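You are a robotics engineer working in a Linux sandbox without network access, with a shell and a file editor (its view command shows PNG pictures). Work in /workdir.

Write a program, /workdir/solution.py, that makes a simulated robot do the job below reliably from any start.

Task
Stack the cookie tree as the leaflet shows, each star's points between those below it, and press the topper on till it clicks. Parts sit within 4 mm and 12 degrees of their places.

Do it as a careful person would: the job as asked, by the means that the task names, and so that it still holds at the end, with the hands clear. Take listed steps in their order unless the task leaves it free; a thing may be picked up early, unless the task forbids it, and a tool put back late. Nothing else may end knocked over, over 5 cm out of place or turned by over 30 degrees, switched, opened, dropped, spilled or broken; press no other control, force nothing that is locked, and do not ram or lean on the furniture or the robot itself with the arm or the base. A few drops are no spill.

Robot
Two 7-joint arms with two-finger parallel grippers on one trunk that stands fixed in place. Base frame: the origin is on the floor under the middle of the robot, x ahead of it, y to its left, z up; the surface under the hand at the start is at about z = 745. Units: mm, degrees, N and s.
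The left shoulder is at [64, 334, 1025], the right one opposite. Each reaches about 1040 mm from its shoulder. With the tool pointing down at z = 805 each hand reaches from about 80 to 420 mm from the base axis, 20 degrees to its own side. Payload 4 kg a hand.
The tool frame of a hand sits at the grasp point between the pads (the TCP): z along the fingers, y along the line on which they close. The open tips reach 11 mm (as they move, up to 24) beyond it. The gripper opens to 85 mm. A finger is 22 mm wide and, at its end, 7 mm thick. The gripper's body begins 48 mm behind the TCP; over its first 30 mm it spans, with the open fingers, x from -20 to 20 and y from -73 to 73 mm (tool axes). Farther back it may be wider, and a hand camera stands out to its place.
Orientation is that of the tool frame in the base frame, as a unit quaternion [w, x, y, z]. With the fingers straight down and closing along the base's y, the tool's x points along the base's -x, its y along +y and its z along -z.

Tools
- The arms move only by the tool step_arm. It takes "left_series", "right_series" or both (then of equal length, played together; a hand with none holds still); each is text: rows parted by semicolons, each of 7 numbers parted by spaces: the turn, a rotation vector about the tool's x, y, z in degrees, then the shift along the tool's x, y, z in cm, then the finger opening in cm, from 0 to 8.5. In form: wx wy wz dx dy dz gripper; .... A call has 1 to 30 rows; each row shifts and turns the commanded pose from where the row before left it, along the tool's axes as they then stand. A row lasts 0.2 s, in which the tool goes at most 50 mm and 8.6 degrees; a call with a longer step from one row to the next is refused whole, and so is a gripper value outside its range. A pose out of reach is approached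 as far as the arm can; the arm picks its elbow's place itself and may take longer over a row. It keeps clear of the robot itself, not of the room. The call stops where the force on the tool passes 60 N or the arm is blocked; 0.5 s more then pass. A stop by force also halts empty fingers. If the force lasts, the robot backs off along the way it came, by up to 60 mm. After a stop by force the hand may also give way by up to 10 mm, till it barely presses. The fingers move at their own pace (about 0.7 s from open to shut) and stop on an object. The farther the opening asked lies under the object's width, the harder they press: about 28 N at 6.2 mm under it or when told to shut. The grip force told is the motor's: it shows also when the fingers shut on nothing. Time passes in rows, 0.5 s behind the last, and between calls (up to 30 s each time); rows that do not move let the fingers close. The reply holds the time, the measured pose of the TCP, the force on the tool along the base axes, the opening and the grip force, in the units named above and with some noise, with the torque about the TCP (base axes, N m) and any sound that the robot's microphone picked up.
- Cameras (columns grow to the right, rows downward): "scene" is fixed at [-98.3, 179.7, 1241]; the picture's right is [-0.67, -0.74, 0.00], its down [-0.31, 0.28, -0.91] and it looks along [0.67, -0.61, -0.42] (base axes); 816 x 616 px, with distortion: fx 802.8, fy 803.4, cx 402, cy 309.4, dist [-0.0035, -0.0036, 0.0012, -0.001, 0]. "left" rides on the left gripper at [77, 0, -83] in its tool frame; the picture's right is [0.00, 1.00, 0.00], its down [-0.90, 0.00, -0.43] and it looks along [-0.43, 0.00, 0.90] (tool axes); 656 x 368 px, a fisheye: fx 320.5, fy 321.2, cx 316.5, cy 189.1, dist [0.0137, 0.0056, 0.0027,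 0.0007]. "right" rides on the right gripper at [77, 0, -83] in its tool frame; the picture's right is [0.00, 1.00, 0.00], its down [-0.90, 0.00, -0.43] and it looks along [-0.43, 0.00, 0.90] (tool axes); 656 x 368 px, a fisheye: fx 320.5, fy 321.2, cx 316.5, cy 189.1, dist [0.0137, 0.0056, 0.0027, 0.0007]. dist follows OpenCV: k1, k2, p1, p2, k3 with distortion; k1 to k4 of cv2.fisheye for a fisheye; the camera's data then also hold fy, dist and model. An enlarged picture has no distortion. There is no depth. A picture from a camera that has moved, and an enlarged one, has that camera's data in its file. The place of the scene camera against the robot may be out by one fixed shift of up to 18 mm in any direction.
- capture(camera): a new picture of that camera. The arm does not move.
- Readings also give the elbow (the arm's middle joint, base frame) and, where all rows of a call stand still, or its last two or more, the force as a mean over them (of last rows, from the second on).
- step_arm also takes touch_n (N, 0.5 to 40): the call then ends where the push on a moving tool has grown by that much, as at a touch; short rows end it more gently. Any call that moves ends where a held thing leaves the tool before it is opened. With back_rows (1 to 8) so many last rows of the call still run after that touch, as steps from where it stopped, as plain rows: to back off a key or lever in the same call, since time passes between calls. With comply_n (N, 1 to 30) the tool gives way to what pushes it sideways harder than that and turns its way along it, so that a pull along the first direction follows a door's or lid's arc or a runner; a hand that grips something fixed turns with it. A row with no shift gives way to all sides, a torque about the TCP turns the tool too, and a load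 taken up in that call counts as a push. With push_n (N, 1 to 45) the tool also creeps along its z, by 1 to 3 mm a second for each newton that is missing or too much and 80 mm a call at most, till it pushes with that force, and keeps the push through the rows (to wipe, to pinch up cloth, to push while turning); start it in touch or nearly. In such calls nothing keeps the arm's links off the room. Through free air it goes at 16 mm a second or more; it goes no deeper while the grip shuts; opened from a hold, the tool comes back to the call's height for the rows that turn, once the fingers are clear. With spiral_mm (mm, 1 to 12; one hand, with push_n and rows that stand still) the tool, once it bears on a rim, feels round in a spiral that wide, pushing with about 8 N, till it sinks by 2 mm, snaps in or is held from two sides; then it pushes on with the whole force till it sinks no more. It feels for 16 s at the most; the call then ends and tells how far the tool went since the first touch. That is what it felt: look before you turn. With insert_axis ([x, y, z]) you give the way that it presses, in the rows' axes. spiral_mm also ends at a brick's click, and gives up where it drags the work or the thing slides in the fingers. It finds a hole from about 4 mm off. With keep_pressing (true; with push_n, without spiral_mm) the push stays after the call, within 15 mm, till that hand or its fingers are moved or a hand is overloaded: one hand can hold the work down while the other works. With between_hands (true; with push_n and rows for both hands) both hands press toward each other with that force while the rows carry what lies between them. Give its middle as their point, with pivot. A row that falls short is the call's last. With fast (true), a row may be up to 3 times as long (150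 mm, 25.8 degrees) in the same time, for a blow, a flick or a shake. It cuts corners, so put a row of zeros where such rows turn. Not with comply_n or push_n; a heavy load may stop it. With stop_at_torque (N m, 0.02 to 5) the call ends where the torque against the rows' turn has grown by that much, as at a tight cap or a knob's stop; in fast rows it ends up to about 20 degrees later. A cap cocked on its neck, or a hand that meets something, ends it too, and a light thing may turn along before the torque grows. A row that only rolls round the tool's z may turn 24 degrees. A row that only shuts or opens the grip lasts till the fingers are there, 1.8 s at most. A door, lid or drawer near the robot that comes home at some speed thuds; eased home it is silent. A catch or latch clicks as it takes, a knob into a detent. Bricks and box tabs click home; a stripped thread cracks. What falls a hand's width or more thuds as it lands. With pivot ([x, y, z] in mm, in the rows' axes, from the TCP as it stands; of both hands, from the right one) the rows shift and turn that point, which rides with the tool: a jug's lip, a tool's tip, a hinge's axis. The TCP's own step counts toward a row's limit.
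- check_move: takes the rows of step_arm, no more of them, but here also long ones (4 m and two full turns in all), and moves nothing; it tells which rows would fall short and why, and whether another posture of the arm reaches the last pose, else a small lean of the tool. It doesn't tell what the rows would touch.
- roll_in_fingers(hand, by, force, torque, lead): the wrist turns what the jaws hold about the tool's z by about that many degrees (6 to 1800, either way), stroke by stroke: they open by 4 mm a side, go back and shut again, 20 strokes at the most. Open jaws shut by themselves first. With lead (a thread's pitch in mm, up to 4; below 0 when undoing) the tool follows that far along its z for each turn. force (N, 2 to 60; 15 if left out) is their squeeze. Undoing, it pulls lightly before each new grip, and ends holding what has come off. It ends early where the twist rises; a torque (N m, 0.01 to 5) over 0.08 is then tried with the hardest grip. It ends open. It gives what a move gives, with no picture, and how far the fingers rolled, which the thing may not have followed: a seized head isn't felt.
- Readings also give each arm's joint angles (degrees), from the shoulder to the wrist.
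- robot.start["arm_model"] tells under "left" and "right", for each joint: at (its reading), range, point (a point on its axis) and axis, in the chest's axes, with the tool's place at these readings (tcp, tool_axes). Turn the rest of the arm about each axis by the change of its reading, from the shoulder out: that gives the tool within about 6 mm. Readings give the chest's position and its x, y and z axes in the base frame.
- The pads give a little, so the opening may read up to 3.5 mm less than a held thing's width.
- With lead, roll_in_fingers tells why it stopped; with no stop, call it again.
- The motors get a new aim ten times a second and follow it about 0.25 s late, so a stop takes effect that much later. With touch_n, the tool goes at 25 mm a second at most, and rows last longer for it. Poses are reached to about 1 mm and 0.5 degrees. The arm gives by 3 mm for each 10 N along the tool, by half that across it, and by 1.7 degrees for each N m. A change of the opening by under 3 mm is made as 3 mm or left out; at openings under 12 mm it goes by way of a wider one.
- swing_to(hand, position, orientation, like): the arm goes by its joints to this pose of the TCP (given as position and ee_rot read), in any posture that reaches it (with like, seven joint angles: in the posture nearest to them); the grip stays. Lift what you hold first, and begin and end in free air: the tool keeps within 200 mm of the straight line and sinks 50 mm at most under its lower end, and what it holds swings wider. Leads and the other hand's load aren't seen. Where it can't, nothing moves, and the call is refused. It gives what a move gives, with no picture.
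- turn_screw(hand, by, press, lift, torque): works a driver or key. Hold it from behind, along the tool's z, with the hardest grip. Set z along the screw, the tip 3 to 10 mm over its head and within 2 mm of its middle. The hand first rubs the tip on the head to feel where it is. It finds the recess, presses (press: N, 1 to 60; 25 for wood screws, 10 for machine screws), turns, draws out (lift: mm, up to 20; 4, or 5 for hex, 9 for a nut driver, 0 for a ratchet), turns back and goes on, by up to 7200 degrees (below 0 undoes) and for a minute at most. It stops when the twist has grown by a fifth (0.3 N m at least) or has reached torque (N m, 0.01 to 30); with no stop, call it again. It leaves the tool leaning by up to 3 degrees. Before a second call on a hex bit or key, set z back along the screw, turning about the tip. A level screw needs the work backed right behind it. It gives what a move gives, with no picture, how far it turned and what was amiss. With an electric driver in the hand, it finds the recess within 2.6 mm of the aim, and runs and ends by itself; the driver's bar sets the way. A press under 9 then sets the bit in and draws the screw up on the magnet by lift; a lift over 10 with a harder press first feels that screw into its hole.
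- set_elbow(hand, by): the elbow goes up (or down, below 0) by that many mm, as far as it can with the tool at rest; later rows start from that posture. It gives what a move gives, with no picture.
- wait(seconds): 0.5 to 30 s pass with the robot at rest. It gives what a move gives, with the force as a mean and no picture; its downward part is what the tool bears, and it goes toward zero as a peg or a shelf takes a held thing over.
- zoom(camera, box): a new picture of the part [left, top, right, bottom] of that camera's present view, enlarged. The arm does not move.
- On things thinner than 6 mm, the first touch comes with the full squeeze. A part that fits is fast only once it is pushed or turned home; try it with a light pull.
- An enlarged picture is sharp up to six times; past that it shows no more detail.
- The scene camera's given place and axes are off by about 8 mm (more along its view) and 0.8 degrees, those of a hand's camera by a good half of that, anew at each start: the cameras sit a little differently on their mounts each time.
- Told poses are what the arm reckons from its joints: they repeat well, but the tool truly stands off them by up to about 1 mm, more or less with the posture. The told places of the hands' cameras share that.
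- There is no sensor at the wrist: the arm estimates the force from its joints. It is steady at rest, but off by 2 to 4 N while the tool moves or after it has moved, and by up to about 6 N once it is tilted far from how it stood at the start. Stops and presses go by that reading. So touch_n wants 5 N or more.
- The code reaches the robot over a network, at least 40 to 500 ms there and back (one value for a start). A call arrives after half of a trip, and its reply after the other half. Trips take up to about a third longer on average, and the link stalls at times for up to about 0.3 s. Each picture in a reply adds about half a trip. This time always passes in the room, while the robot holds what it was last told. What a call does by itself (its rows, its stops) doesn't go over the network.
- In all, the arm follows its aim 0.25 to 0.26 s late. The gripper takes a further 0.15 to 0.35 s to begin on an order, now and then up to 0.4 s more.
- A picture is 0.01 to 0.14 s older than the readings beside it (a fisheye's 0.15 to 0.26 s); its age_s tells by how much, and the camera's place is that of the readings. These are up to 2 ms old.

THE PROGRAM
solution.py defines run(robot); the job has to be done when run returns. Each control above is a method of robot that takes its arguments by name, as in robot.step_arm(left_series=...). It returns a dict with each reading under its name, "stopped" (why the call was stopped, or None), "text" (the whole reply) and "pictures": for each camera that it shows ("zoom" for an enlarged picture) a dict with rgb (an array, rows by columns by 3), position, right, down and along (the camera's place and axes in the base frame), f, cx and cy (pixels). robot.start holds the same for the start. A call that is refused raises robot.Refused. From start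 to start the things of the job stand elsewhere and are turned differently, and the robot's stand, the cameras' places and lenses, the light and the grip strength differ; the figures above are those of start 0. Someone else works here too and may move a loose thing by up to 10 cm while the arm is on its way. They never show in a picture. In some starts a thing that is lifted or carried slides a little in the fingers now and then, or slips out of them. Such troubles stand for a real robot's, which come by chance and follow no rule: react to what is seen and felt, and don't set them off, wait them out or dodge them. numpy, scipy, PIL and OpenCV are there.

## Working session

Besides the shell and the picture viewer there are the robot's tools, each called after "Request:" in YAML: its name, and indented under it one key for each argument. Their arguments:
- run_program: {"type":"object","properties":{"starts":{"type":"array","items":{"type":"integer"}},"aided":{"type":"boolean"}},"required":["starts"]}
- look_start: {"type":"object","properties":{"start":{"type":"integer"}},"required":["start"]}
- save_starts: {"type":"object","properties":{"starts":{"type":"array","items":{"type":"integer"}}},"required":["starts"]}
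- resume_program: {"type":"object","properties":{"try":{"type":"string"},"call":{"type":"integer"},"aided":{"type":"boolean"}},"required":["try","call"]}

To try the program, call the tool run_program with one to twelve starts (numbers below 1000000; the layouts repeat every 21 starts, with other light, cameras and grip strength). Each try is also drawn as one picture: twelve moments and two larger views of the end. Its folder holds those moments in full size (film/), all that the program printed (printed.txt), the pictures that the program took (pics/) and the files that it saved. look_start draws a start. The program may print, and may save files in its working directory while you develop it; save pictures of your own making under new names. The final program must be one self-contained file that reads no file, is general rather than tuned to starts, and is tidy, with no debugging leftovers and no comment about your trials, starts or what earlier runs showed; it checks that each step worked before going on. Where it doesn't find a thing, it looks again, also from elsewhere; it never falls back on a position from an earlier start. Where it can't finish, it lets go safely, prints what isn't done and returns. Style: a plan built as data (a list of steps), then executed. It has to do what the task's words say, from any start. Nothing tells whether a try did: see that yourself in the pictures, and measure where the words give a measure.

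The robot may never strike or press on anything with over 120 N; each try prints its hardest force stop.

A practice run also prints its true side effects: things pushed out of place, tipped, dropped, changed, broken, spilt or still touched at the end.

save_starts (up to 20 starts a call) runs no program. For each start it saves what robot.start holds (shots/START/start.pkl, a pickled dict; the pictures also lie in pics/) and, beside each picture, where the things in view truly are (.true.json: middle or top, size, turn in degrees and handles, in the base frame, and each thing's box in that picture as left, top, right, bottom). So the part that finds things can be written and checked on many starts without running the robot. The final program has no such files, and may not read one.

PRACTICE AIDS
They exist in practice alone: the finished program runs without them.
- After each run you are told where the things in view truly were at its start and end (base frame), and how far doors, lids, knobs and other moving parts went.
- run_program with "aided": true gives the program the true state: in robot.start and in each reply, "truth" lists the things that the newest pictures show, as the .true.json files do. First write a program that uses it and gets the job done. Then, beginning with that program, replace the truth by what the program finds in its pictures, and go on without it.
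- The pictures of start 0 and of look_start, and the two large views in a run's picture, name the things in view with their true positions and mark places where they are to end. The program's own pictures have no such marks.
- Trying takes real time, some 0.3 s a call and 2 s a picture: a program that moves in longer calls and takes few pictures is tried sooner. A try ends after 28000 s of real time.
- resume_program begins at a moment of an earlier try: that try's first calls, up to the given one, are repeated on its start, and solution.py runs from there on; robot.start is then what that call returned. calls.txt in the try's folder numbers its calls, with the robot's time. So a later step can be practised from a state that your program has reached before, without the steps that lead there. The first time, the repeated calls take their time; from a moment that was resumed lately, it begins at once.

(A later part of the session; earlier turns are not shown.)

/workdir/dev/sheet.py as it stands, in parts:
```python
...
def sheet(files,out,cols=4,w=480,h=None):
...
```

```bash
cd /workdir; cat src/g_job.py
```

```text
# ---------------------------------------------------------------- the job

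PARKED = pose((350, 330, 1100), pointing(0, 0))
SURVEY = [pose(position, pointing(azimuth, tilt)) for position, azimuth, tilt in (
    ((370, -450, 1020), 5, 0), ((370, -790, 1020), 0, 0), ((580, -760, 1040), 0, 18),
    ((610, -450, 1040), 10, 15), ((590, -110, 1040), 35, 15), ((380, -120, 1020), 50, 0))]
CALIBRATION = [(40, (0, 0, 130)), (40, (10, 55, 70)), (40, (10, -55, 70)), (40, (50, 0, 70)),
               (130, (20, 0, 80)), (220, (20, 0, 80))]
FINDERS = [(star_spots, STARS, 45), (topper_spots, [TOPPER], 35), (mint_spots, [MINT], 22)]
CLEAR_SIGHT, FAIR_SIGHT = .6, .45


class Job:
    def __init__(self, robot):
        self.left, self.arm = Arm(robot, 'left'), Arm(robot, 'right')
        self.camera, self.scene = Camera(self.arm), Scene()
        self.hold = self.overview = None
        self.surveys, self.clicked = 0, False

    # ---- getting about

    def body(self):
        """Points of the hand and of what it holds, in the tool frame."""
        return np.vstack([hand_points(self.arm.grip), *(self.hold.solids if self.hold else [])])

    def route(self, goal):
        """The ways up, across above everything, and down to the goal; with a detour if the wrist needs one."""
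        start, relief, body = self.arm.aim, self.scene.relief(15), self.body()
        near = apart(start, goal) < 130 and abs(swing_between(start, goal)) < 15
        stride, twist = (25, 6) if self.hold else (40, 8)
        for knots in ([start, goal], [start, eased(start), eased(goal), goal]):
            height = -np.inf
            for step in [start, *through(knots, 15, 5)]:
                points = placed(step, body)
                height = max(height, step[2, 3] - relief.room(points) + 10,
                             step[2, 3] - points[:, 2].min() + (TABLE if near else SAFE_HEIGHT))
            across = through([raised(knot, height) for knot in knots], stride, twist)
            if near or max(map(strain, across)) <= max(1, strain(across[0]), strain(across[-1])):
                break
        return way(start, raised(start, height), stride=stride), across, way(across[-1], goal)

    def travel(self, goal):
        up, across, _ = self.route(goal)
        self.arm.move(*up, up[-1], *across)
        if apart(across[-1], goal) > .5 and self.arm.feel(goal, stride=20):
            raise Trouble('something was in the way of the hand')

    def can_reach(self, goal):
        return self.arm.reaches([step for leg in self.route(goal) for step in leg])

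    def rise(self):
        lowest = placed(self.arm.aim, self.body())[:, 2].min()
        self.arm.follow(way(self.arm.aim, shifted(self.arm.aim, UP * max(0, SAFE_HEIGHT + 20 - lowest)), stride=12))

    def park_left_arm(self):
        above = raised(self.left.aim, 1060)
        self.left.move(*way(self.left.aim, above), *way(above, PARKED))

    # ---- finding the things

    def survey(self):
        """Wide pictures of the whole table, each time from slightly other places; they show the fixtures."""
        offset = heading(130 * self.surveys) * min(self.surveys, 1) * 25
        self.surveys += 1
        views = []
        for hand in SURVEY:
            self.travel(shifted(hand, offset))
            views.append(self.camera.capture())
        self.find_fixtures(views)
        return views

    def find_fixtures(self, views):
        scene, stand, leaflet = self.scene, find_stand(views), find_leaflet(views)
        if scene.tip is None and min(stand.support, leaflet.support) < .25:
            raise Trouble('the stand or the leaflet was not found')
        if leaflet.support >= .25:
            scene.leaflet = leaflet.frame
        if stand.support >= .25 and not (scene.tree and apart(stand.frame, pose(scene.tip)) < 12):
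            scene.move_tree(stand.frame[:3, 3])
        scene.boards = [board.frame for board in find_boards(views) if board.support > .25]

    def calibrate_camera(self):
        """Looks at the giant star from six sides to learn how the camera sits on the hand."""
        views, giant = self.survey(), STARS[0]
        spots = distinct([spot for view in views for spot in star_spots(view)], 45)
        if not spots:
            raise Trouble('no star was found')
        middle, close_ups = spots[0] - UP * 11, []
        self.scene.loose = [Part(giant, pose(middle))]
        for azimuth, offset in CALIBRATION:
            azimuth += bearing(middle - SHOULDER)
            hand = pose(placed(upright(middle + UP * 5, azimuth), offset), pointing(azimuth, 0))
            self.travel(shifted(hand, UP * max(0, 15 - self.scene.relief(30).room(placed(hand, self.body())))))
            close_ups.append(self.camera.zoom(middle + circle(giant.radius, 11, 12), 18))
        self.scene.loose = []
        rough = locate(giant.shape, [shifted(rest, middle) for rest in giant.rests], close_ups[:1], 25, tilt=2).frame
        correction = calibrate(giant.shape, upright([*rough[:2, 3], middle[2]], yaw_of(rough)), close_ups)
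        if correction is None:
            raise Trouble('the pictures of the giant star do not agree')
        self.camera.correction, self.overview = correction, views
        for view in views:
            view.camera = view.told @ correction
        self.find_fixtures(views)

    def vantage(self, point):
        """A pose of the hand above everything that shows the point well; after each survey another one."""
        relief, body, options = self.scene.relief(45), self.body(), []
        for azimuth, tilt in grid(range(20, 350, 25), (0, 15, 30)):
            hand = self.camera.facing(point, pointing(azimuth + bearing(point - SHOULDER), tilt), 100)
            sight = placed(hand, self.camera.mount[:3, 3]) - point
            hand = shifted(hand, sight * max(.9, (SAFE_HEIGHT + 1 - placed(hand, body)[:, 2].min()) / sight[2]))
            eye = placed(hand, self.camera.mount[:3, 3])
            effort = max(strain(shifted(hand, hand[:3, 1] * side)) for side in (-35, 35))
            if effort < 1 and relief.room(placed(hand, body)) > 15:
                hidden = relief.hides(point + unit(eye - point) * 70, eye)
                novelty = np.cos(np.radians(azimuth - 110 * self.surveys)) * (self.surveys > 1)
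                options.append((effort + tilt / 18 + abs(swing_between(self.arm.aim, hand)) / 150 + 5 * hidden - novelty, hand))
        return min(options, key=lambda option: option[0], default=(0, None))[1]

    def inspect(self, ground, kinds):
        """Looks closely at a spot from two places, and gives the part that lies on it if it is of one of the kinds."""
        middle, size = ground + UP * (22 if TOPPER in kinds else 9), max(kind.radius for kind in kinds)
        hand, views = self.vantage(middle), []
        if hand is None:
            return None
        for place in sorted((shifted(hand, hand[:3, 1] * side) for side in (-35, 35)), key=lambda place: apart(place, self.arm.aim)):
            self.travel(place)
            views.append(self.camera.zoom(middle + circle(size, 0, 12), 22))
        found = [(fit, kind) for kind in kinds
                 for fit in candidates(kind.shape, [shifted(rest, ground) for rest in kind.rests], views, 22)
                 if fit.support > CLEAR_SIGHT and TABLE - 3.5 < Part(kind, fit.frame).bottom < ground[2] + 20]
        if not found:
            return None
        fit, kind = max(found, key=lambda pair: pair[0].support)
        return Part(kind, settled(kind.shape, fit, views).frame)

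    def map_table(self):
        """Finds all loose parts. Those that still show where they were need no second look."""
        scene, views = self.scene, self.overview or self.survey()
        known, scene.loose, self.overview = scene.loose, [], None
        for spots_in, kinds, gap in FINDERS:
            cover = Relief(scene.tall_solids() + [circle(5, 4, 8) + top for top in scene.risers], 3)
            spots = [(score * (.1 if cover.hides(point, view.eye) else 1), point) for view in views for score, point in spots_in(view)]
            for point in distinct(spots, gap)[:len(kinds) + 4 + 5 * (MINT in kinds)]:
                wanted = [kind for kind in kinds if kind in scene.missing()]
                if not wanted:
                    break
                still = [part for part in known if part.kind in wanted and length((part.frame[:3, 3] - point)[:2]) < 9]
                part = still[0] if still else self.inspect(np.append(point[:2], scene.relief(1).under(point[None])), wanted)
                if part:
                    scene.add(part)

    def find_parts(self):
        for _ in range(2):
            if self.scene.missing():
                self.map_table()

    def find_again(self, level):
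        """Looks for the part of this level on the dowel, where it may have slid down, and then on the table."""
        scene, kind = self.scene, STACK[level]
        seat = scene.seat(kind, 0)
        part = self.inspect(seat[:3, 3] - UP * kind.foot, [kind]) if kind in scene.missing() else None
        if part is None or apart(part.frame, seat) > 5 or lean(part.frame) > 8:
            self.map_table()
        elif kind is MINT or self.clicked or kind in STARS and abs(wrap(yaw_of(part.frame) - scene.seat_yaws(kind)[0], 60)) < 5:
            scene.tree.append(Part(kind, scene.seat(kind, yaw_of(part.frame))))
        else:
            scene.loose.append(part)

    def look_at(self, kind, frame, margin):
        return self.camera.zoom(placed(frame, np.vstack(kind.solids)), margin)

    def follow_up(self, kind, frame, views, reach):
        """The pose of a part that the newest of the views must show near `frame`."""
        seen = slide(kind.shape, frame, views[-1], reach).frame
        fit = refine(kind.shape, seen, views, [2, 2, 1.5, 2, 2, 4], reaches=FAR)
        if fit.support < CLEAR_SIGHT:
            raise Trouble(f'the {kind.name} is not where it was')
        return settled(kind.shape, fit, views).frame

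    def find_dowel(self, hand):
        """Measures the dowel's tip from two places beside the given pose of the hand."""
        shown = min(40, DOWEL_LENGTH - self.scene.stacked_height - 4)
        views = []
        for side in (-35, 35):
            self.travel(shifted(hand, hand[:3, 1] * side))
            views.append(self.camera.zoom(self.scene.tip - np.outer([0, shown], UP), 16))
        fit = locate(Dowel(shown), [pose(self.scene.tip)], views, 14, tilt=0)
        tip = fit.frame[:3, 3]
        if fit.support < FAIR_SIGHT or abs(tip[2] - TIP_HEIGHT) > 4:
            raise Trouble('the dowel is not where it was')
        sight = tip - (views[0].eye + views[1].eye) / 2
        self.scene.move_tree(tip + sight / sight[2] * (TIP_HEIGHT - tip[2]) / 2)

    # ---- taking a part

    def pick(self, kind):
        part, frame, grip = next((option for option in grasps(self.scene, kind)[:12]
                                  if self.can_reach(option[1] @ option[2].hand)), (None,) * 3)
        if part is None:
            raise Trouble(f'no {kind.name} was found that the hand can take')
        self.arm.grip = min(grip.width + FINGER_GAP, WIDE_OPEN)
        hand, relief = frame @ grip.hand, self.scene.relief(15)
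        self.scene.loose.remove(part)
        self.travel(max((shifted(hand, UP * 80 + hand[:3, 1] * side) for side in (-30, 30, 0)),
                        key=lambda place: min(relief.room(placed(place, self.body())), 20) - strain(place) + apart(place, hand)))
        views = [self.look_at(kind, frame, 14)]
        frame = self.follow_up(kind, frame, views, 10)
        self.arm.glide(shifted(frame @ grip.hand, UP * 80))
        if self.arm.feel(shifted(frame @ grip.hand, UP * 6), force=6):
            raise Trouble(f'the hand met something on its way to the {kind.name}')
        views.append(self.look_at(kind, frame, 8))
        frame = self.follow_up(kind, frame, views, 4)
        self.arm.feel(frame @ grip.hand, force=6, stride=3)
        self.arm.set_grip(grip.width - grip.squeeze)
        self.hold = Hold(kind, inverse(self.arm.hand) @ frame, grip)
        self.gauge(frame)
        self.arm.glide(shifted(self.arm.aim, UP * 20), stride=7)
        self.check_hold()

    def gauge(self, frame):
        """Learns how the grip deforms the part, while it still lies where it was measured."""
        hold, view = self.hold, self.look_at(self.hold.kind, frame, 8)
        spread = [.3, 1, .3, .5, .5, 2] if lean(frame) < 1 else [.7, 1, .7, 3, 3, 3]
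        fit = refine(hold.kind.shape, frame, [view], spread, view.hand[:3, :3], (3, *FAR), give=(3, 3, 4))
        if fit.support > FAIR_SIGHT:
            hold.frame, hold.stretch = inverse(view.hand) @ fit.frame, fit.stretch

    def check_hold(self):
        """Measures how the part sits in the fingers now, and gives its pose."""
        hold, shape = self.hold, self.hold.kind.shape
        if abs(self.arm.opening - hold.grip.width) > 4.5:
            self.hold = None
            raise Trouble(f'the {hold.kind.name} is not in the fingers')
        view = self.look_at(hold.kind, self.arm.hand @ hold.frame, 12)
        expected = view.hand @ hold.frame

        def fitted(guess, spread, reaches):
            return refine(shape, guess, [view], spread, view.hand[:3, :3], reaches, hold.stretch, (0, 0, 0))

        fit = fitted(expected, [1, 1, 1, 1, 1.5, 1], NEAR)
        if fit.support < .68:
            pads = view.hand @ pose(UP * (finger_reach(hold.grip.width) - 8))
            pivoted = [pads @ pose(axes=turn(Y * angle)) @ inverse(pads) @ expected for angle in range(-40, 41, 5)]
            slid = sorted((slide(shape, guess, view, 10, level=False) for guess in pivoted), key=lambda fit: -fit.support)
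            other = best(fitted(guess.frame, [3, 2, 3, 2, 6, 2], FAR) for guess in slid[:4])
            fit = other if other.support > fit.support + .15 else fit
        if fit.support < FAIR_SIGHT:
            raise Trouble(f'the {hold.kind.name} has moved too far in the fingers')
        if apart(fit.frame, expected) > 1.2 or lean(inverse(expected) @ fit.frame) > 2:
            hold.frame = inverse(view.hand) @ fit.frame
        return view.hand @ hold.frame

    # ---- putting it on the tree

    def over(self, seat, height):
        """The hand's pose that holds the part in line with its seat, its underside so high above the tip."""
        position = self.scene.tip + UP * (height + self.hold.kind.foot)
        return pose(position, seat[:3, :3]) @ inverse(self.hold.frame)

    def height_of(self, frame):
        return frame[2, 3] - self.hold.kind.foot - self.scene.tip[2]

    def put_on_dowel(self, lower):
        """Lines the part up over the dowel and has it lowered, afresh if it shifts or catches. Gives its seat."""
        hold = self.hold
        for _ in range(4):
            placings = Planner(self.scene).placings(hold.kind, hold.grip, hold.frame)
            seat = next((seat for _, seat in placings if self.can_reach(self.over(seat, 60))), None)
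            if seat is None:
                raise Trouble(f'the {hold.kind.name} cannot go on the dowel as it is held')
            self.find_dowel(self.over(seat, 60))
            if self.line_up(seat) and lower(seat):
                return seat
            self.rise()
            self.check_hold()
        raise Trouble(f'the {hold.kind.name} does not go down the dowel')

    def line_up(self, seat):
        """Brings the part to just above the tip, and tells whether there is still room for the hand below."""
        self.check_hold()
        self.arm.glide(self.over(seat, 18))
        self.arm.home_in(self.over(seat, 10))
        self.check_hold()
        self.arm.home_in(self.over(seat, 3))
        return Planner(self.scene).cost(seat @ inverse(self.hold.frame), self.hold.grip) < np.inf

    def thread(self, seat):
        """Lowers the part down the dowel in stages, and tells whether it got to its seat."""
        bottom = self.scene.stacked_height + .5 - DOWEL_LENGTH
        for height in [*np.linspace(-13, bottom, int((-13 - bottom) / 60) + 2), bottom]:
            self.arm.feel(self.over(seat, height), force=6, stride=4)
            now = self.check_hold()
            if self.height_of(now) < bottom + 2 and lean(now) < 8:
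                return True
            if self.height_of(now) > -10 or lean(now) > 6:
                return False
        return False

    def press_home(self, seat):
        """Presses the topper on, and tells whether it clicked or, failing that, withstands a light pull."""
        self.arm.sounds = ''
        self.arm.feel(self.over(seat, -16), force=6, stride=2)
        now = self.check_hold()
        if self.height_of(now) > -9 or lean(now) > 6:
            return False
        for force in (24, 32):
            if not self.clicked:
                self.arm.press(force)
                self.clicked = 'snap' in self.arm.sounds or 'click' in self.arm.sounds
        self.clicked = self.clicked or self.arm.feel(shifted(self.arm.aim, UP * 5), force=5, stride=1)
        return self.clicked

    def release(self):
        self.arm.set_grip(self.hold.grip.width + FINGER_GAP)
        self.hold = None
        self.arm.glide(shifted(self.arm.aim, UP * 12 - self.arm.aim[:3, 2] * 25), stride=10)

    def confirm_seated(self, kind, yaw):
        seat = self.scene.seat(kind, yaw)
        view = self.look_at(kind, seat, 10)
        fit = refine(kind.shape, slide(kind.shape, seat, view, 3).frame, [view], [1, 1, 1, 1, 1, 5])
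        askew = kind in STARS and abs(wrap(yaw_of(fit.frame) - yaw)) > 5
        if fit.support < FAIR_SIGHT or apart(fit.frame, seat) > 4 or lean(fit.frame) > 6 or askew:
            raise Trouble(f'the {kind.name} is not on its seat')
        self.scene.tree.append(Part(kind, self.scene.seat(kind, yaw_of(fit.frame))))

    def stack(self, level):
        kind = STACK[level]
        if len(self.scene.tree) == level:
            self.pick(kind)
            seat = self.put_on_dowel(self.press_home if kind is TOPPER else self.thread)
            self.release()
            self.confirm_seated(kind, yaw_of(seat))

    # ---- after trouble

    def set_down(self):
        """Lays what the hand holds on a free patch of the table, as level as the hand can hold it."""
        hold, body = self.hold, self.body()
        axis = hold.frame[:3, 2] * (-1 if hold.kind is MINT and hold.frame[2, 2] > 0 else 1)
        tilt = np.clip(np.degrees(np.arctan2(-axis[0], -axis[2])), -35, 40)
        spots = grid(range(400, 720, 30), range(-900, -50, 30), [TABLE])
        planner, options = Planner(self.scene), []
        for spot in spots[self.scene.relief(int(hold.kind.radius) + 25).under(spots) <= TABLE]:
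            for azimuth in (30, 80, 130):
                axes = pointing(azimuth + bearing(spot - SHOULDER), tilt)
                hand = pose(spot - axes @ hold.frame[:3, 3], axes)
                hand = shifted(hand, UP * (TABLE + 1 - placed(hand, body)[:, 2].min()))
                options.append((planner.cost(hand, hold.grip) + apart(hand, self.arm.aim) / 200, hand))
        options.sort(key=lambda option: option[0])
        hand = next((hand for cost, hand in options[:12] if cost < np.inf and self.can_reach(hand)), None)
        if hand is None:
            raise Trouble(f'there is no room to lay the {hold.kind.name} down')
        self.travel(shifted(hand, UP * 30))
        self.arm.feel(hand, force=6, stride=4)
        self.release()

    def free_hand(self):
        """Brings the hand, empty and open, above everything."""
        if self.hold and (self.clicked or abs(self.arm.opening - self.hold.grip.width) > 4.5):
            self.release()
        self.rise()
        if self.hold:
            self.set_down()
            self.rise()
        self.arm.set_grip(WIDE_OPEN)

    def clear_hands(self):
        self.free_hand()
        self.travel(SURVEY[0])


# ---------------------------------------------------------------- the plan

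Step = namedtuple('Step', 'what action arguments before_retry', defaults=[(), None])

PLAN = [
    Step('park the left arm', Job.park_left_arm),
    Step('calibrate the camera', Job.calibrate_camera),
    Step('find the parts', Job.find_parts),
    *[Step(f'put on part {level + 1}, the {kind.name}', Job.stack, (level,), Job.find_again) for level, kind in enumerate(STACK)],
    Step('clear the hands', Job.clear_hands),
]
TRIES = 6


def carry_out(job, step, troubles):
    for attempt in range(TRIES):
        try:
            if attempt:
                job.free_hand()
                if step.before_retry:
                    step.before_retry(job, *step.arguments)
            step.action(job, *step.arguments)
            return True
        except troubles as trouble:
            print(f'{step.what}: {trouble}')
    return False


def run(robot):
    job, troubles = Job(robot), (Trouble, robot.Refused)
    for number, step in enumerate(PLAN):
        if not carry_out(job, step, troubles):
            carry_out(job, PLAN[-1], troubles)
            print('Not done:', '; '.join(step.what for step in PLAN[number:-1]))
            return
    print('The cookie tree is done.')
```

```bash
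cd /workdir; cat dev/hooks.py dev/lib2.py dev/sub.py dev/log.sh; ls dev
```

```text
# ======== dev hooks
import sys, os, time, pickle, traceback
np.set_printoptions(precision=1, suppress=True, linewidth=220)
_S = dict(t=0, n=0, pic=0, truth=None, call=0)
def _log(*a): print(f"[{_S['t']:6.1f} c{_S['call']}]", *a, file=_S['f'], flush=True)
def _fr(f): return None if f is None else f"{f[:3,3]} y{yaw_of(f):.1f} l{lean(f):.1f}"
def _draw(view, shape, frame, tag):
    im = view.colour[..., ::-1].astype(np.uint8).copy()
    if frame is not None:
        for p in visible_outline(shape, frame, view)[1]: cv2.circle(im, tuple(np.round(p * 16).astype(int)), 16, (255, 255, 0), -1, cv2.LINE_AA, 4)
    cv2.putText(im, tag, (4, im.shape[0] - 8), 0, .8, (255, 255, 255), 2)
    cv2.imwrite(f'o{view.index:03d}.jpg', im)
class _Robot:
    def __init__(s, r): s.r = r; s.start = r.start; s.Refused = r.Refused
    def __getattr__(s, name):
        def call(**k):
            r = getattr(s.r, name)(**k); _S['call'] += 1
            _S['t'] = r.get('time_s', _S['t']); _S['truth'] = r.get('truth') or _S['truth']
            if name == 'check_move':
                if 'short' in r['text']: _log('  check_move', r['text'][:300])
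            elif 'right_position' in r:
                o = {a: b for a, b in k.items() if 'series' not in a}
                _log('   .', name, sum(v.count(';') + 1 for a, v in k.items() if 'series' in a), o or '', r['right_position'], 'F', r['right_wrist_force'], 'op', r['right_opening'], r['right_grip_force'], 'q', [round(q) for q in r['right_joint angles']], r.get('heard') or '', 'STOP ' + r['stopped'] if r['stopped'] else '')
            return r
        return call
def _wrap(owner, name, after=None, before=None):
    f = globals()[name] if owner is None else getattr(owner, name)
    def g(*a, **k):
        if before: before(*a, **k)
        r = f(*a, **k)
        if after: after(r, *a, **k)
        return r
    if owner is None: globals()[name] = g
    else: setattr(owner, name, g)
def _true(frame, name=''):
    T = [t for t in _S['truth'] or [] if name in t['name'] and 'board' not in t['name']]
    if not T or frame is None: return ''
    t = min(T, key=lambda t: length(frame[:3, 3] - t['centre'])); return f"| {t['name'][:9]} {t['centre']} y{t['yaw']} t{t['tilt']}"
def _side(r, j, seat):
    rb = j.arm.robot; P = rb.start['pictures']['scene']; px = Lens(P, Camera.told(P)).project(j.scene.tip - UP * 10)
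    p = rb.zoom(camera='scene', box=[int(px[0] - 85), int(px[1] - 64), int(px[0] + 85), int(px[1] + 64)]); _S['pic'] += 1
    _S['side'].append((_S['pic'], KINDS.index(j.hold.kind), j.arm.hand @ j.hold.frame, j.hold.stretch, j.scene.tip, j.arm.hand, j.scene.stacked_height))
_wrap(Job, 'line_up', _side)
class _Abort(Exception): pass
def _count(s, m):
    _S['n'] += 1
    if _S['n'] > _S.get('max', 9): raise _Abort()
def _view(v, cam, pic):
    _S['pic'] += 1; v.index = _S['pic']; _S['views'].append((v.index, v.hand, cam.correction, cam.arm.opening, _S['truth']))
def _refine(fit, shape, guess, views, *a, **k):
    for v in views:
        if fit.support >= getattr(v, 'bestsup', (0, None))[0] - .1 or v.bestsup[1] != [w.index for w in views]:
            v.bestsup = fit.support, [w.index for w in views]; _S['pend'][v.index] = (v, shape, fit)
    _S['last'] = fit; _S.setdefault('fits', []).append(fit)
    if len(_S['fits']) == 1: _S['guess0'] = guess
def _flush():
    for i, (v, shape, fit) in _S['pend'].items(): _draw(v, shape, fit.frame @ deformation(fit.stretch), f'{i} {fit.support:.2f}')
    _S['pend'] = {}
_wrap(Camera, 'view', _view); _wrap(None, 'refine', _refine); _wrap(Arm, 'follow', before=lambda *a, **k: _flush())
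_wrap(None, 'candidates', lambda r, sh, g, views, *a, **k: _log('  locate', type(sh).__name__, [v.index for v in views], [round(float(f.support), 2) for f in r], _fr(best(r).frame)))
_wrap(None, 'calibrate', lambda r, *a: _log('calibration', None if r is None else (r[:3, 3], turn_vector(r[:3, :3]))))
_wrap(None, 'find_stand', lambda r, *a: _log('stand', f'{r.support:.2f}', _fr(r.frame)))
_wrap(None, 'find_leaflet', lambda r, *a: _log('leaflet', f'{r.support:.2f}', _fr(r.frame)))
_wrap(None, 'find_boards', lambda r, *a: _log('boards', [(round(float(b.support), 2), _fr(b.frame)) for b in r]))
_wrap(None, 'grasps', lambda r, sc, kind: _log('grasps', kind.name, len(r), r and (_fr(r[0][1]), 'hand', _fr(r[0][1] @ r[0][2].hand), 'cost', r[0][2].cost)))
_wrap(Job, 'inspect', lambda r, j, p, kinds: _log('inspect', p, r and (r.kind.name, _fr(r.frame)), r and _true(r.frame)))
_wrap(Job, 'follow_up', lambda r, j, kind, fr, views, reach: _log('follow_up', [v.index for v in views], f"{_S['last'].support:.2f}", _fr(r), 'moved', (r - fr)[:3, 3], _true(r)))
def _hold(w, j):
    d = j.hold.frame @ inverse(_S['held'])
    f0 = _S['fits'][0]; _log('hold', _S['pic'], [round(float(f.support), 2) for f in _S['fits']], 'local', (f0.frame - _S['guess0'])[:3, 3] @ turn(UP * yaw_of(j.arm.hand)), *(['CHANGE', (j.hold.frame - _S['held'])[:3, 3], turn_vector(d[:3, :3])] if j.hold.frame is not _S['held'] else []), 'tip', w[:3, 3] - j.scene.tip, f'y{yaw_of(w):.1f} l{lean(w):.1f}', _true(w))
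_wrap(Job, 'check_hold', _hold, lambda j: _S.update(held=j.hold.frame, fits=[]))
_wrap(Job, 'gauge', lambda r, j, f: _log('gauge', _S['pic'], f"{_S['last'].support:.2f}", np.array(_S['last'].stretch), (_S['last'].frame - f)[:3, 3], 'vs plan', (j.hold.frame - inverse(j.hold.grip.hand))[:3, 3]))
_wrap(Arm, 'home_in', lambda r, a, g: _log('  home_in', placed(a.hand, [-25, 0, 40]) - placed(g, [-25, 0, 40])))
_wrap(Job, 'set_down', before=lambda j: _log('SET DOWN'))
_wrap(Job, 'find_dowel', lambda r, j, h: _log('dowel', f"{_S['last'].support:.2f} z{_S['last'].frame[2,3]:.1f}", j.scene.tip, 'hand', _fr(h), _true(pose(j.scene.tip), 'marble')))
_wrap(Job, 'confirm_seated', lambda r, j, kind, yaw: _log('SEATED', kind.name, _S['pic'], f"{_S['last'].support:.2f}", (_S['last'].frame - j.scene.tree[-1].frame)[:3, 3], f"dyaw {wrap(yaw_of(_S['last'].frame) - yaw):.1f}", _true(_S['last'].frame)))
_wrap(None, 'carry_out', before=lambda j, s, t: _log('=====', s.what, f"(real {time.time() - _S['t0']:.0f})"))
_wrap(Trouble, '__init__', before=lambda s, m: _log('TROUBLE', m, 'pic', _S['pic'], 'last fit', _S.get('last') and (round(float(_S['last'].support), 2), _fr(_S['last'].frame))))
_wrap(Trouble, '__init__', after=lambda r, s, m: _count(s, m))
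KINDS = STARS + [MINT, TOPPER]
def _save(j, step, t):
    sc = j.scene; P = lambda L: [(KINDS.index(p.kind), p.frame) for p in L]
    pickle.dump(dict(what=step.what, tip=sc.tip, leaflet=sc.leaflet, boards=sc.boards, risers=sc.risers, loose=P(sc.loose), tree=P(sc.tree), corr=j.camera.correction, tm=j.camera.told_mount, count=j.camera.count, aim=j.arm.aim, grip=j.arm.grip, surveys=j.surveys), open(f"state{_S['call']:03d}.pkl", 'wb'))
def _load(robot, f):
    d = pickle.load(open(f, 'rb')); j = Job.__new__(Job)
    j.left = j.arm = Arm(robot, 'right'); j.camera = Camera.__new__(Camera); j.scene = sc = Scene(); j.hold = j.overview = None; j.clicked = False; j.surveys = d['surveys']
    c = j.camera; c.arm, c.correction, c.told_mount, c.count = j.arm, d['corr'], d['tm'], d['count']; c.picture = robot.capture(camera='right')['pictures']['right']; _S['pic'] += 1
    j.arm.aim, j.arm.grip = d['aim'], d['grip']; P = lambda L: [Part(KINDS[k], f) for k, f in L]
    sc.tip, sc.leaflet, sc.boards, sc.risers, sc.loose, sc.tree = d['tip'], d['leaflet'], d['boards'], d['risers'], P(d['loose']), P(d['tree'])
    return j, [s.what for s in PLAN].index(d['what'])
_wrap(None, 'carry_out', before=_save)
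_run = run
def run(robot):
    _S.update(f=open('log.txt', 'w'), t0=time.time(), views=[], pend={}, side=[])
    try: _run(_Robot(robot))
    except _Abort: _log('ABORT')
    except Exception: _log(traceback.format_exc()); raise
    finally: _flush(); pickle.dump(_S['views'], open('views.pkl', 'wb')); pickle.dump(_S['side'], open('side.pkl', 'wb'))
exec(open('/workdir/dev/lib.py').read())
class Run:
    def __init__(s,d):
        s.d=d; s.rec={r[0]:r for r in pickle.load(open(d+'/views.pkl','rb'))}; s.files=[f for f in sorted(glob.glob(d+'/pics/*.png')) if '/000_' not in f]
        s.log=open(d+'/log.txt').read().splitlines()
    def view(s,i):
        _,hand,C,op,T=s.rec[i]; c=loadpic(s.files[i-1]); v=View(c,told(c),C,hand,op); v.index=i; v.truth=T; return v
def sub(path, old, new, count=1):
    s=open(path).read()
    assert s.count(old)>=1, (path, old)
    if count==1: assert s.count(old)==1, (path, old, s.count(old))
    open(path,'w').write(s.replace(old,new))
def between(path, a, b, new):
    s=open(path).read(); i=s.index(a); j=s.index(b,i) if b else len(s)
    open(path,'w').write(s[:i]+new+s[j:])
A,B,C,D,E,F,G=[f'/workdir/src/{n}.py' for n in 'a_geometry b_shapes c_vision d_detect e_arm f_scene g_job'.split()]
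H='/workdir/dev/hooks.py'
#!/bin/sh
# usage: log.sh rundir pattern
grep -v '   \. ' $1/log.txt | grep -E "${2:-.}" | sed -E 's/  +/ /g; s/\[ /[/g; s/ \]/]/g' | cut -c1-${3:-200}
base.py
cal.pkl
e1.py
e10.py
e2.py
e3.py
e4.py
e5.py
e6.py
e7.py
e8.py
e9.py
exp_settle.py
exp_slip.py
hooks.py
lib.py
lib2.py
log.sh
meas.py
sheet.py
sub.py
t1.py
t10.py
t11.py
t12.py
t13.py
t14.py
t15.py
t16.py
t17.py
t18.py
t19.py
t2.py
t20.py
t21.py
t22.py
t23.py
t24.py
t25.py
t26.py
t27.py
t28.py
t29.py
t3.py
t30.py
t4.py
t5.py
t5b.py
t6.py
t7.py
t8.py
t9.py
x1.py
```

```bash
cd /workdir; dev/log.sh runs/018_start59 'TROUBLE|=====|inspect|SET' 170 | head -70; dev/log.sh runs/018_start56 '=====|inspect' 170 | head -24
```

```text
[0.0 c0] ===== park the left arm (real 0)
[4.6 c1] ===== calibrate the camera (real 5)
[54.3 c28] ===== find the parts (real 81)
[62.5 c32] inspect [526.9 -141.8 754.7] ('giant star', '[529.6 -138.7 761.] y22.1 l0.0') | giant sta [530.0, -139.0, 766.0] y-98.0 t0
[71.1 c36] inspect [566.5 -661.1 754.7] ('large star', '[567.7 -658.5 761.2] y42.6 l0.0') | large sta [569.0, -658.0, 766.0] y-77.0 t0
[79.0 c40] inspect [641.9 -211.5 754.7] ('broad star', '[643. -210.6 760.9] y48.1 l0.0') | broad sta [644.0, -210.0, 766.0] y-72.0 t0
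[86.1 c44] inspect [688.5 -605.6 754.7] ('medium star', '[690.1 -604.1 760.7] y8.6 l0.0') | medium st [691.0, -604.0, 766.0] y-51.0 t0
[93.9 c49] inspect [651.4 -97.6 754.7] ('small star', '[652.3 -95.6 760.8] y14.1 l0.0') | small sta [653.0, -95.0, 766.0] y-46.0 t0
[100.8 c53] inspect [681.2 -721. 754.7] ('tiny star', '[681.8 -718.1 761.2] y34.3 l0.0') | tiny star [683.0, -719.0, 766.0] y-25.0 t0
[105.4 c57] inspect [523.1 -765.4 754.7] ('topper', '[527.5 -768.6 753.2] y89.5 l0.0') | gold suga [528.0, -768.0, 781.0] y-90.0 t0
[115.1 c61] inspect [727. -347.4 745.] ('mint', '[726.9 -344.9 750.9] y-0.6 l0.0') | ring mint [727.0, -344.0, 751.0] y-35.0 t0
[121.7 c65] inspect [766.8 -143.2 745.] ('mint', '[770.2 -144.8 748.9] y-0.9 l0.0') | ring mint [768.0, -142.0, 751.0] y-138.0 t0
[130.3 c69] inspect [793.2 -741. 745.] ('mint', '[793.1 -737.6 750.9] y-0.5 l0.0') | ring mint [794.0, -737.0, 751.0] y124.0 t0
[138.2 c74] inspect [591.4 -443.7 745.] ('mint', '[589.6 -445.1 749.8] y-1.9 l0.0') | ring mint [590.0, -444.0, 751.0] y-7.0 t0
[144.0 c78] inspect [635.9 -372.7 745.] ('mint', '[637.8 -374.1 749.4] y-0.1 l0.0') | ring mint [638.0, -373.0, 751.0] y-54.0 t0
[150.1 c82] inspect [646.8 -282.3 754.7] None None
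[156.4 c86] inspect [682.5 -186.9 754.7] None None
[163.2 c90] inspect [601.3 -278.3 754.7] None None
[170.1 c94] inspect [457.3 -384.2 766.6] None None
[177.7 c98] inspect [570.6 -714.5 754.7] None None
[218.4 c115] inspect [577.7 -131.3 754.7] None None
[224.5 c119] inspect [646.2 -281.3 754.7] None None
[232.0 c123] inspect [661.7 -118.1 754.7] None None
[240.4 c127] inspect [541.8 -621.5 754.8] None None
[247.9 c131] inspect [567.7 -779.8 754.8] None None
[247.9 c131] ===== put on part 1, the giant star (real 404)
[299.3 c165] ===== put on part 2, the mint (real 502)
[347.1 c199] ===== put on part 3, the large star (real 618)
[392.3 c231] ===== put on part 4, the mint (real 765)
[436.8 c263] ===== put on part 5, the broad star (real 898)
[479.0 c295] ===== put on part 6, the mint (real 1025)
[520.7 c327] ===== put on part 7, the medium star (real 1169)
[562.8 c359] ===== put on part 8, the mint (real 1278)
[607.1 c389] ===== put on part 9, the small star (real 1373)
[647.4 c419] ===== put on part 10, the mint (real 1516)
[705.6 c452] ===== put on part 11, the tiny star (real 1752)
[728.0 c466] TROUBLE stopped in row 6 (right hand): the held thing left the tool; the commanded pose is now the measured one pic 195 last fit (0.83, '[682.9 -718.9 781.6]
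[741.4 c474] inspect [407.6 -391.9 881.3] None None
[772.6 c490] inspect [687.7 -720.9 761.] ('tiny star', '[689.4 -720.1 760.3] y14.1 l0.0') | tiny star [689.0, -719.0, 766.0] y-46.0 t0
[782.5 c495] inspect [646. -282.9 754.7] None None
[789.4 c499] inspect [599.5 -9.3 745.] ('mint', '[598.1 1.6 755.6] y-269.1 l90.3') | ring mint [598.0, 1.0, 757.0] y-178.0 t90
[815.2 c513] TROUBLE stopped in row 10 (right hand): the held thing left the tool; the commanded pose is now the measured one pic 213 last fit (0.88, '[690.2 -719.4 780.8
[825.4 c521] inspect [407.6 -391.9 881.3] None None
[853.6 c537] inspect [586.3 -640.4 754.8] None None
[859.7 c541] inspect [434.8 -248.1 745.] None None
[867.6 c545] inspect [426.9 -374.2 767.] None None
[874.0 c550] inspect [414.7 -298.7 745.] None None
[882.9 c554] inspect [565.3 -273.8 754.7] None None
[890.8 c558] inspect [599.7 -9.5 745.] ('mint', '[598.4 0.9 755.5] y-269.3 l90.4') | ring mint [598.0, 1.0, 757.0] y-178.0 t90
[890.8 c558] TROUBLE no tiny star was found that the hand can take pic 233 last fit (0.58, '[598.7 1.5 755.3] y-245.4 l32.3')
[900.8 c564] inspect [397.6 -406.6 881.] None None
[930.3 c580] inspect [588.3 -635. 754.7] None None
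[937.8 c584] inspect [384.5 -33.9 745.] None None
[943.1 c588] inspect [453.6 -247. 754.8] None None
[947.7 c592] inspect [444.2 -372.4 823.3] None None
[952.3 c596] inspect [427.9 -296.6 745.] None None
[959.3 c600] inspect [379.3 -406.9 823.3] None None
[968.9 c604] inspect [444.8 -432.9 766.7] None None
[976.2 c608] inspect [561.2 -273.9 754.8] None None
[985.0 c612] inspect [619.9 -659.8 754.7] None None
[993.0 c616] inspect [498.7 -469.1 745.] None None
[1000.2 c620] inspect [613.6 -632.4 754.7] None None
[1008.2 c624] inspect [443.9 -350.6 766.7] None None
[1017.4 c628] inspect [568.5 -781.5 754.7] None None
[1025.8 c632] inspect [541.9 -530.5 754.7] None None
[1035.1 c636] inspect [710.6 -572.5 754.7] None None
[1044.9 c641] inspect [602.2 -10.3 745.] ('mint', '[597.1 0.2 757.8] y-268.7 l90.6') | ring mint [598.0, 1.0, 757.0] y-178.0 t90
[1044.9 c641] TROUBLE no tiny star was found that the hand can take pic 273 last fit (0.58, '[596.9 0.6 759.7] y-96.4 l43.6')
[1056.0 c647] inspect [407. -393.8 880.7] None None
[1091.3 c663] inspect [433.1 -361.2 800.5] None None
[0.0 c0] ===== park the left arm (real 0)
[3.6 c1] ===== calibrate the camera (real 4)
[62.2 c28] ===== find the parts (real 82)
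[71.7 c32] inspect [565.9 -218.7 754.8] ('giant star', '[568.9 -217.3 760.5] y28.2 l0.0') | giant sta [569.0, -217.0, 766.0] y-92.0 t0
[81.6 c36] inspect [454.4 -760.1 754.8] ('large star', '[457. -758.1 760.4] y38.1 l0.0') | large sta [457.0, -758.0, 766.0] y-82.0 t0
[90.9 c40] inspect [687.4 -275.8 754.8] ('broad star', '[689. -276.1 760.6] y54.4 l0.0') | broad sta [689.0, -276.0, 766.0] y-66.0 t0
[99.8 c44] inspect [581.8 -714.3 754.8] ('medium star', '[582.9 -714.3 760.5] y4.1 l0.0') | medium st [583.0, -714.0, 766.0] y-56.0 t0
[108.4 c48] inspect [684.5 -161.9 754.8] ('small star', '[685.6 -160.7 760.9] y20.2 l0.0') | small sta [686.0, -161.0, 766.0] y-40.0 t0
[118.2 c52] inspect [565.6 -827.6 754.8] ('tiny star', '[566.1 -827.8 761.2] y30.1 l0.0') | tiny star [567.0, -828.0, 766.0] y-30.0 t0
[124.2 c56] inspect [404.9 -855.4 754.8] ('topper', '[408. -865.1 753.5] y85.3 l0.0') | gold suga [408.0, -865.0, 781.0] y-95.0 t0
[133.6 c60] inspect [489.1 -875.7 754.8] ('mint', '[485.1 -874.7 759.1] y1.5 l0.0') | ring mint [486.0, -873.0, 761.0] y18.0 t0
[146.9 c65] inspect [570.1 -111.2 754.8] ('mint', '[568.7 -112.7 759.6] y1.2 l0.0') | ring mint [569.0, -112.0, 761.0] y-38.0 t0
[156.2 c69] inspect [402.3 -507.5 745.] ('mint', '[404. -506.6 750.5] y0.6 l0.0') | ring mint [404.0, -507.0, 751.0] y111.0 t0
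[164.1 c73] inspect [372.5 -371.7 745.] ('mint', '[373.3 -371.4 748.9] y2.0 l0.0') | ring mint [373.0, -371.0, 751.0] y-92.0 t0
[173.2 c77] inspect [678.1 -630.7 745.] ('mint', '[679.2 -629.6 749.3] y0.3 l0.0') | ring mint [679.0, -629.0, 751.0] y-178.0 t0
[184.0 c81] inspect [734.4 -81. 745.] ('mint', '[734.4 -74.9 754.7] y88.7 l90.2') | ring mint [733.0, -74.0, 757.0] y179.0 t90
[184.0 c81] ===== put on part 1, the giant star (real 261)
[249.6 c116] ===== put on part 2, the mint (real 379)
[281.4 c129] inspect [648.9 -471.9 778.1] None None
[316.2 c145] inspect [404.3 -855.4 755.1] ('topper', '[407.6 -864.3 754.2] y85.1 l0.0') | gold suga [408.0, -865.0, 781.0] y-95.0 t0
[328.6 c149] inspect [489.9 -876.6 755.1] ('mint', '[485.4 -874.4 760.] y-1.3 l0.0') | ring mint [486.0, -873.0, 761.0] y18.0 t0
[368.1 c163] inspect [648.9 -471.9 778.1] None None
[408.2 c179] inspect [489.5 -875.3 754.8] ('mint', '[486.1 -873.1 759.8] y0.7 l0.0') | ring mint [486.0, -873.0, 761.0] y18.0 t0
[440.1 c192] inspect [648.9 -471.9 778.1] None None
```

```bash
cd /workdir; cat dev/lib.py; cat dev/sheet.py; ls runs/018_start59 | grep -v '^o' | head -40; ls runs/018_start59/pics | tail -30 | tr '\n' ' '
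```

```text
import sys,json,pickle,glob,os,time
sys.path.insert(0,'/workdir/dev')
for _f in sorted(glob.glob('/workdir/src/*.py')): exec(compile(open(_f).read(),_f,'exec'))
from sheet import sheet
np.set_printoptions(precision=2,suppress=True,linewidth=200)
_a=np.arcsin(.43)
MOUNT0=pose([77,0,-84.1],np.array([[0,1,0],[-np.cos(_a),0,-np.sin(_a)],[-np.sin(_a),0,np.cos(_a)]]).T)
def loadpic(f):
    c=json.load(open(f[:-4]+'.json')); c['rgb']=cv2.imread(f)[...,::-1].copy(); return c
def told(c):
    u,_,v=np.linalg.svd(np.column_stack([c['right'],c['down'],c['along']])); return pose(c['position'],u@v)
def load(f,mount=MOUNT0,opening=85,correction=None):
    c=loadpic(f); hand=told(c)@inverse(MOUNT0)
    v=View(c,told(c),inverse(MOUNT0)@mount if correction is None else correction,hand,opening); v.file=f; return v
def records(run):
    rec=pickle.load(open(run+'/rec.pkl','rb')); fs=[f for f in sorted(glob.glob(run+'/pics/*.png')) if '/000_' not in f]
    return [(t,r,f) for (t,r),f in zip(rec,fs)]
def draw(view,items,k=1):
    im=cv2.resize(view.colour[...,::-1].astype(np.uint8),None,fx=k,fy=k,interpolation=cv2.INTER_CUBIC)
    for it in items:
        shape,frame=it[:2]; col=it[2] if len(it)>2 else (255,255,0)
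        if frame is None: continue
        _,px,n=visible_outline(shape,frame,view)
        for p in px: cv2.circle(im,tuple(np.round(((p+.5)*k-.5)*16).astype(int)),14,col,-1,cv2.LINE_AA,4)
    return im
import sys,cv2,numpy as np,glob
def sheet(files,out,cols=4,w=480,h=None):
    h=h or w
    ims=[]
    for f in files:
        im=cv2.imread(f) if isinstance(f,str) else f
        s=min(w/im.shape[1],h/im.shape[0]); im=cv2.resize(im,None,fx=s,fy=s,interpolation=cv2.INTER_AREA if s<1 else cv2.INTER_CUBIC)
        c=np.zeros((h,w,3),np.uint8); c[:im.shape[0],:im.shape[1]]=im[:h,:w]
        if isinstance(f,str): cv2.putText(c,f.split('/')[-1][:-4],(4,14),0,.5,(255,255,0))
        ims.append(c)
    while len(ims)%cols: ims.append(np.zeros((h,w,3),np.uint8))
    cv2.imwrite(out,np.vstack([np.hstack(ims[i:i+cols]) for i in range(0,len(ims),cols)]))
if __name__=='__main__':
    sheet(sys.argv[4:],sys.argv[1],int(sys.argv[2]),int(sys.argv[3]))
calls.txt
film
film.png
log.txt
pics
printed.txt
side.pkl
solution.py
state000.pkl
state001.pkl
state028.pkl
state131.pkl
state165.pkl
state199.pkl
state231.pkl
state263.pkl
state295.pkl
state327.pkl
state359.pkl
state389.pkl
state419.pkl
state452.pkl
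state763.pkl
views.pkl
792_zoom.json 792_zoom.png 794_zoom.json 794_zoom.png 796_zoom.json 796_zoom.png 798_zoom.json 798_zoom.png 800_zoom.json 800_zoom.png 803_zoom.json 803_zoom.png 805_zoom.json 805_zoom.png 807_zoom.json 807_zoom.png 809_zoom.json 809_zoom.png 811_zoom.json 811_zoom.png 813_zoom.json 813_zoom.png 815_zoom.json 815_zoom.png 817_zoom.json 817_zoom.png 819_zoom.json 819_zoom.png 821_zoom.json 821_zoom.png 
```

```bash
cd /workdir; ls runs/018_start59/pics/*right.png | tr '\n' ' ' | sed 's#runs/018_start59/pics/##g'; python3 - <<'E'
import glob,sys
sys.path.insert(0,'dev')
from sheet import sheet
fs=[f for f in sorted(glob.glob('runs/018_start59/pics/*right.png')) if '000_' not in f]
sheet(fs[18:24],'/tmp/s.png',2,656,368)
E
```

```text
000_right.png 004_right.png 006_right.png 009_right.png 011_right.png 014_right.png 016_right.png 125_right.png 127_right.png 129_right.png 132_right.png 134_right.png 136_right.png 524_right.png 526_right.png 528_right.png 530_right.png 532_right.png 534_right.png 573_right.png 575_right.png 577_right.png 579_right.png 581_right.png 583_right.png 618_right.png 620_right.png 622_right.png 624_right.png 626_right.png 628_right.png 704_right.png 706_right.png 708_right.png 710_right.png 712_right.png 714_right.png 753_right.png 755_right.png 757_right.png 759_right.png 761_right.png 763_right.png 
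```

View /tmp/s.png

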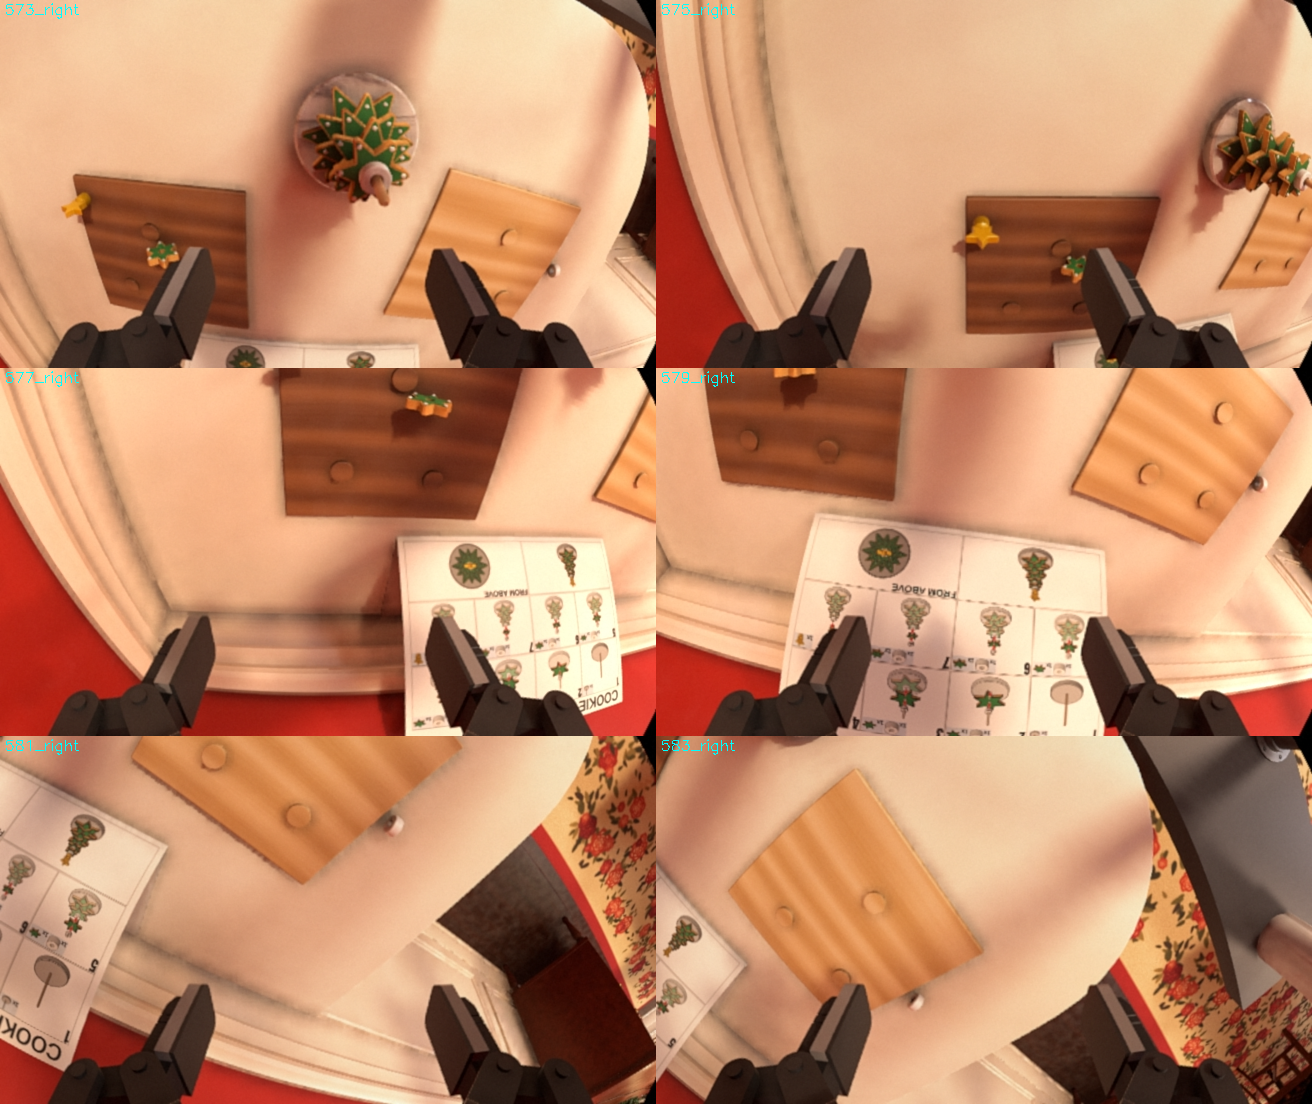

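```bash
cd /workdir; ls shots/0 shots/0/pics; python3 - <<'E'
import glob,sys
sys.path.insert(0,'dev')
from sheet import sheet
import cv2
ims=[]
for s in list(range(0,40,2)):
    im=cv2.imread(glob.glob(f'shots/{s}/pics/*scene.png')[0]); cv2.putText(im,str(s),(10,50),0,1.6,(255,255,0),3); ims.append(im)
sheet(ims,'/tmp/s.png',5,320,242)
E
```

```text
shots/0:
pics
start.pkl

shots/0/pics:
000_left.json
000_left.png
000_left.true.json
000_right.json
000_right.png
000_right.true.json
000_scene.json
000_scene.png
000_scene.true.json
```

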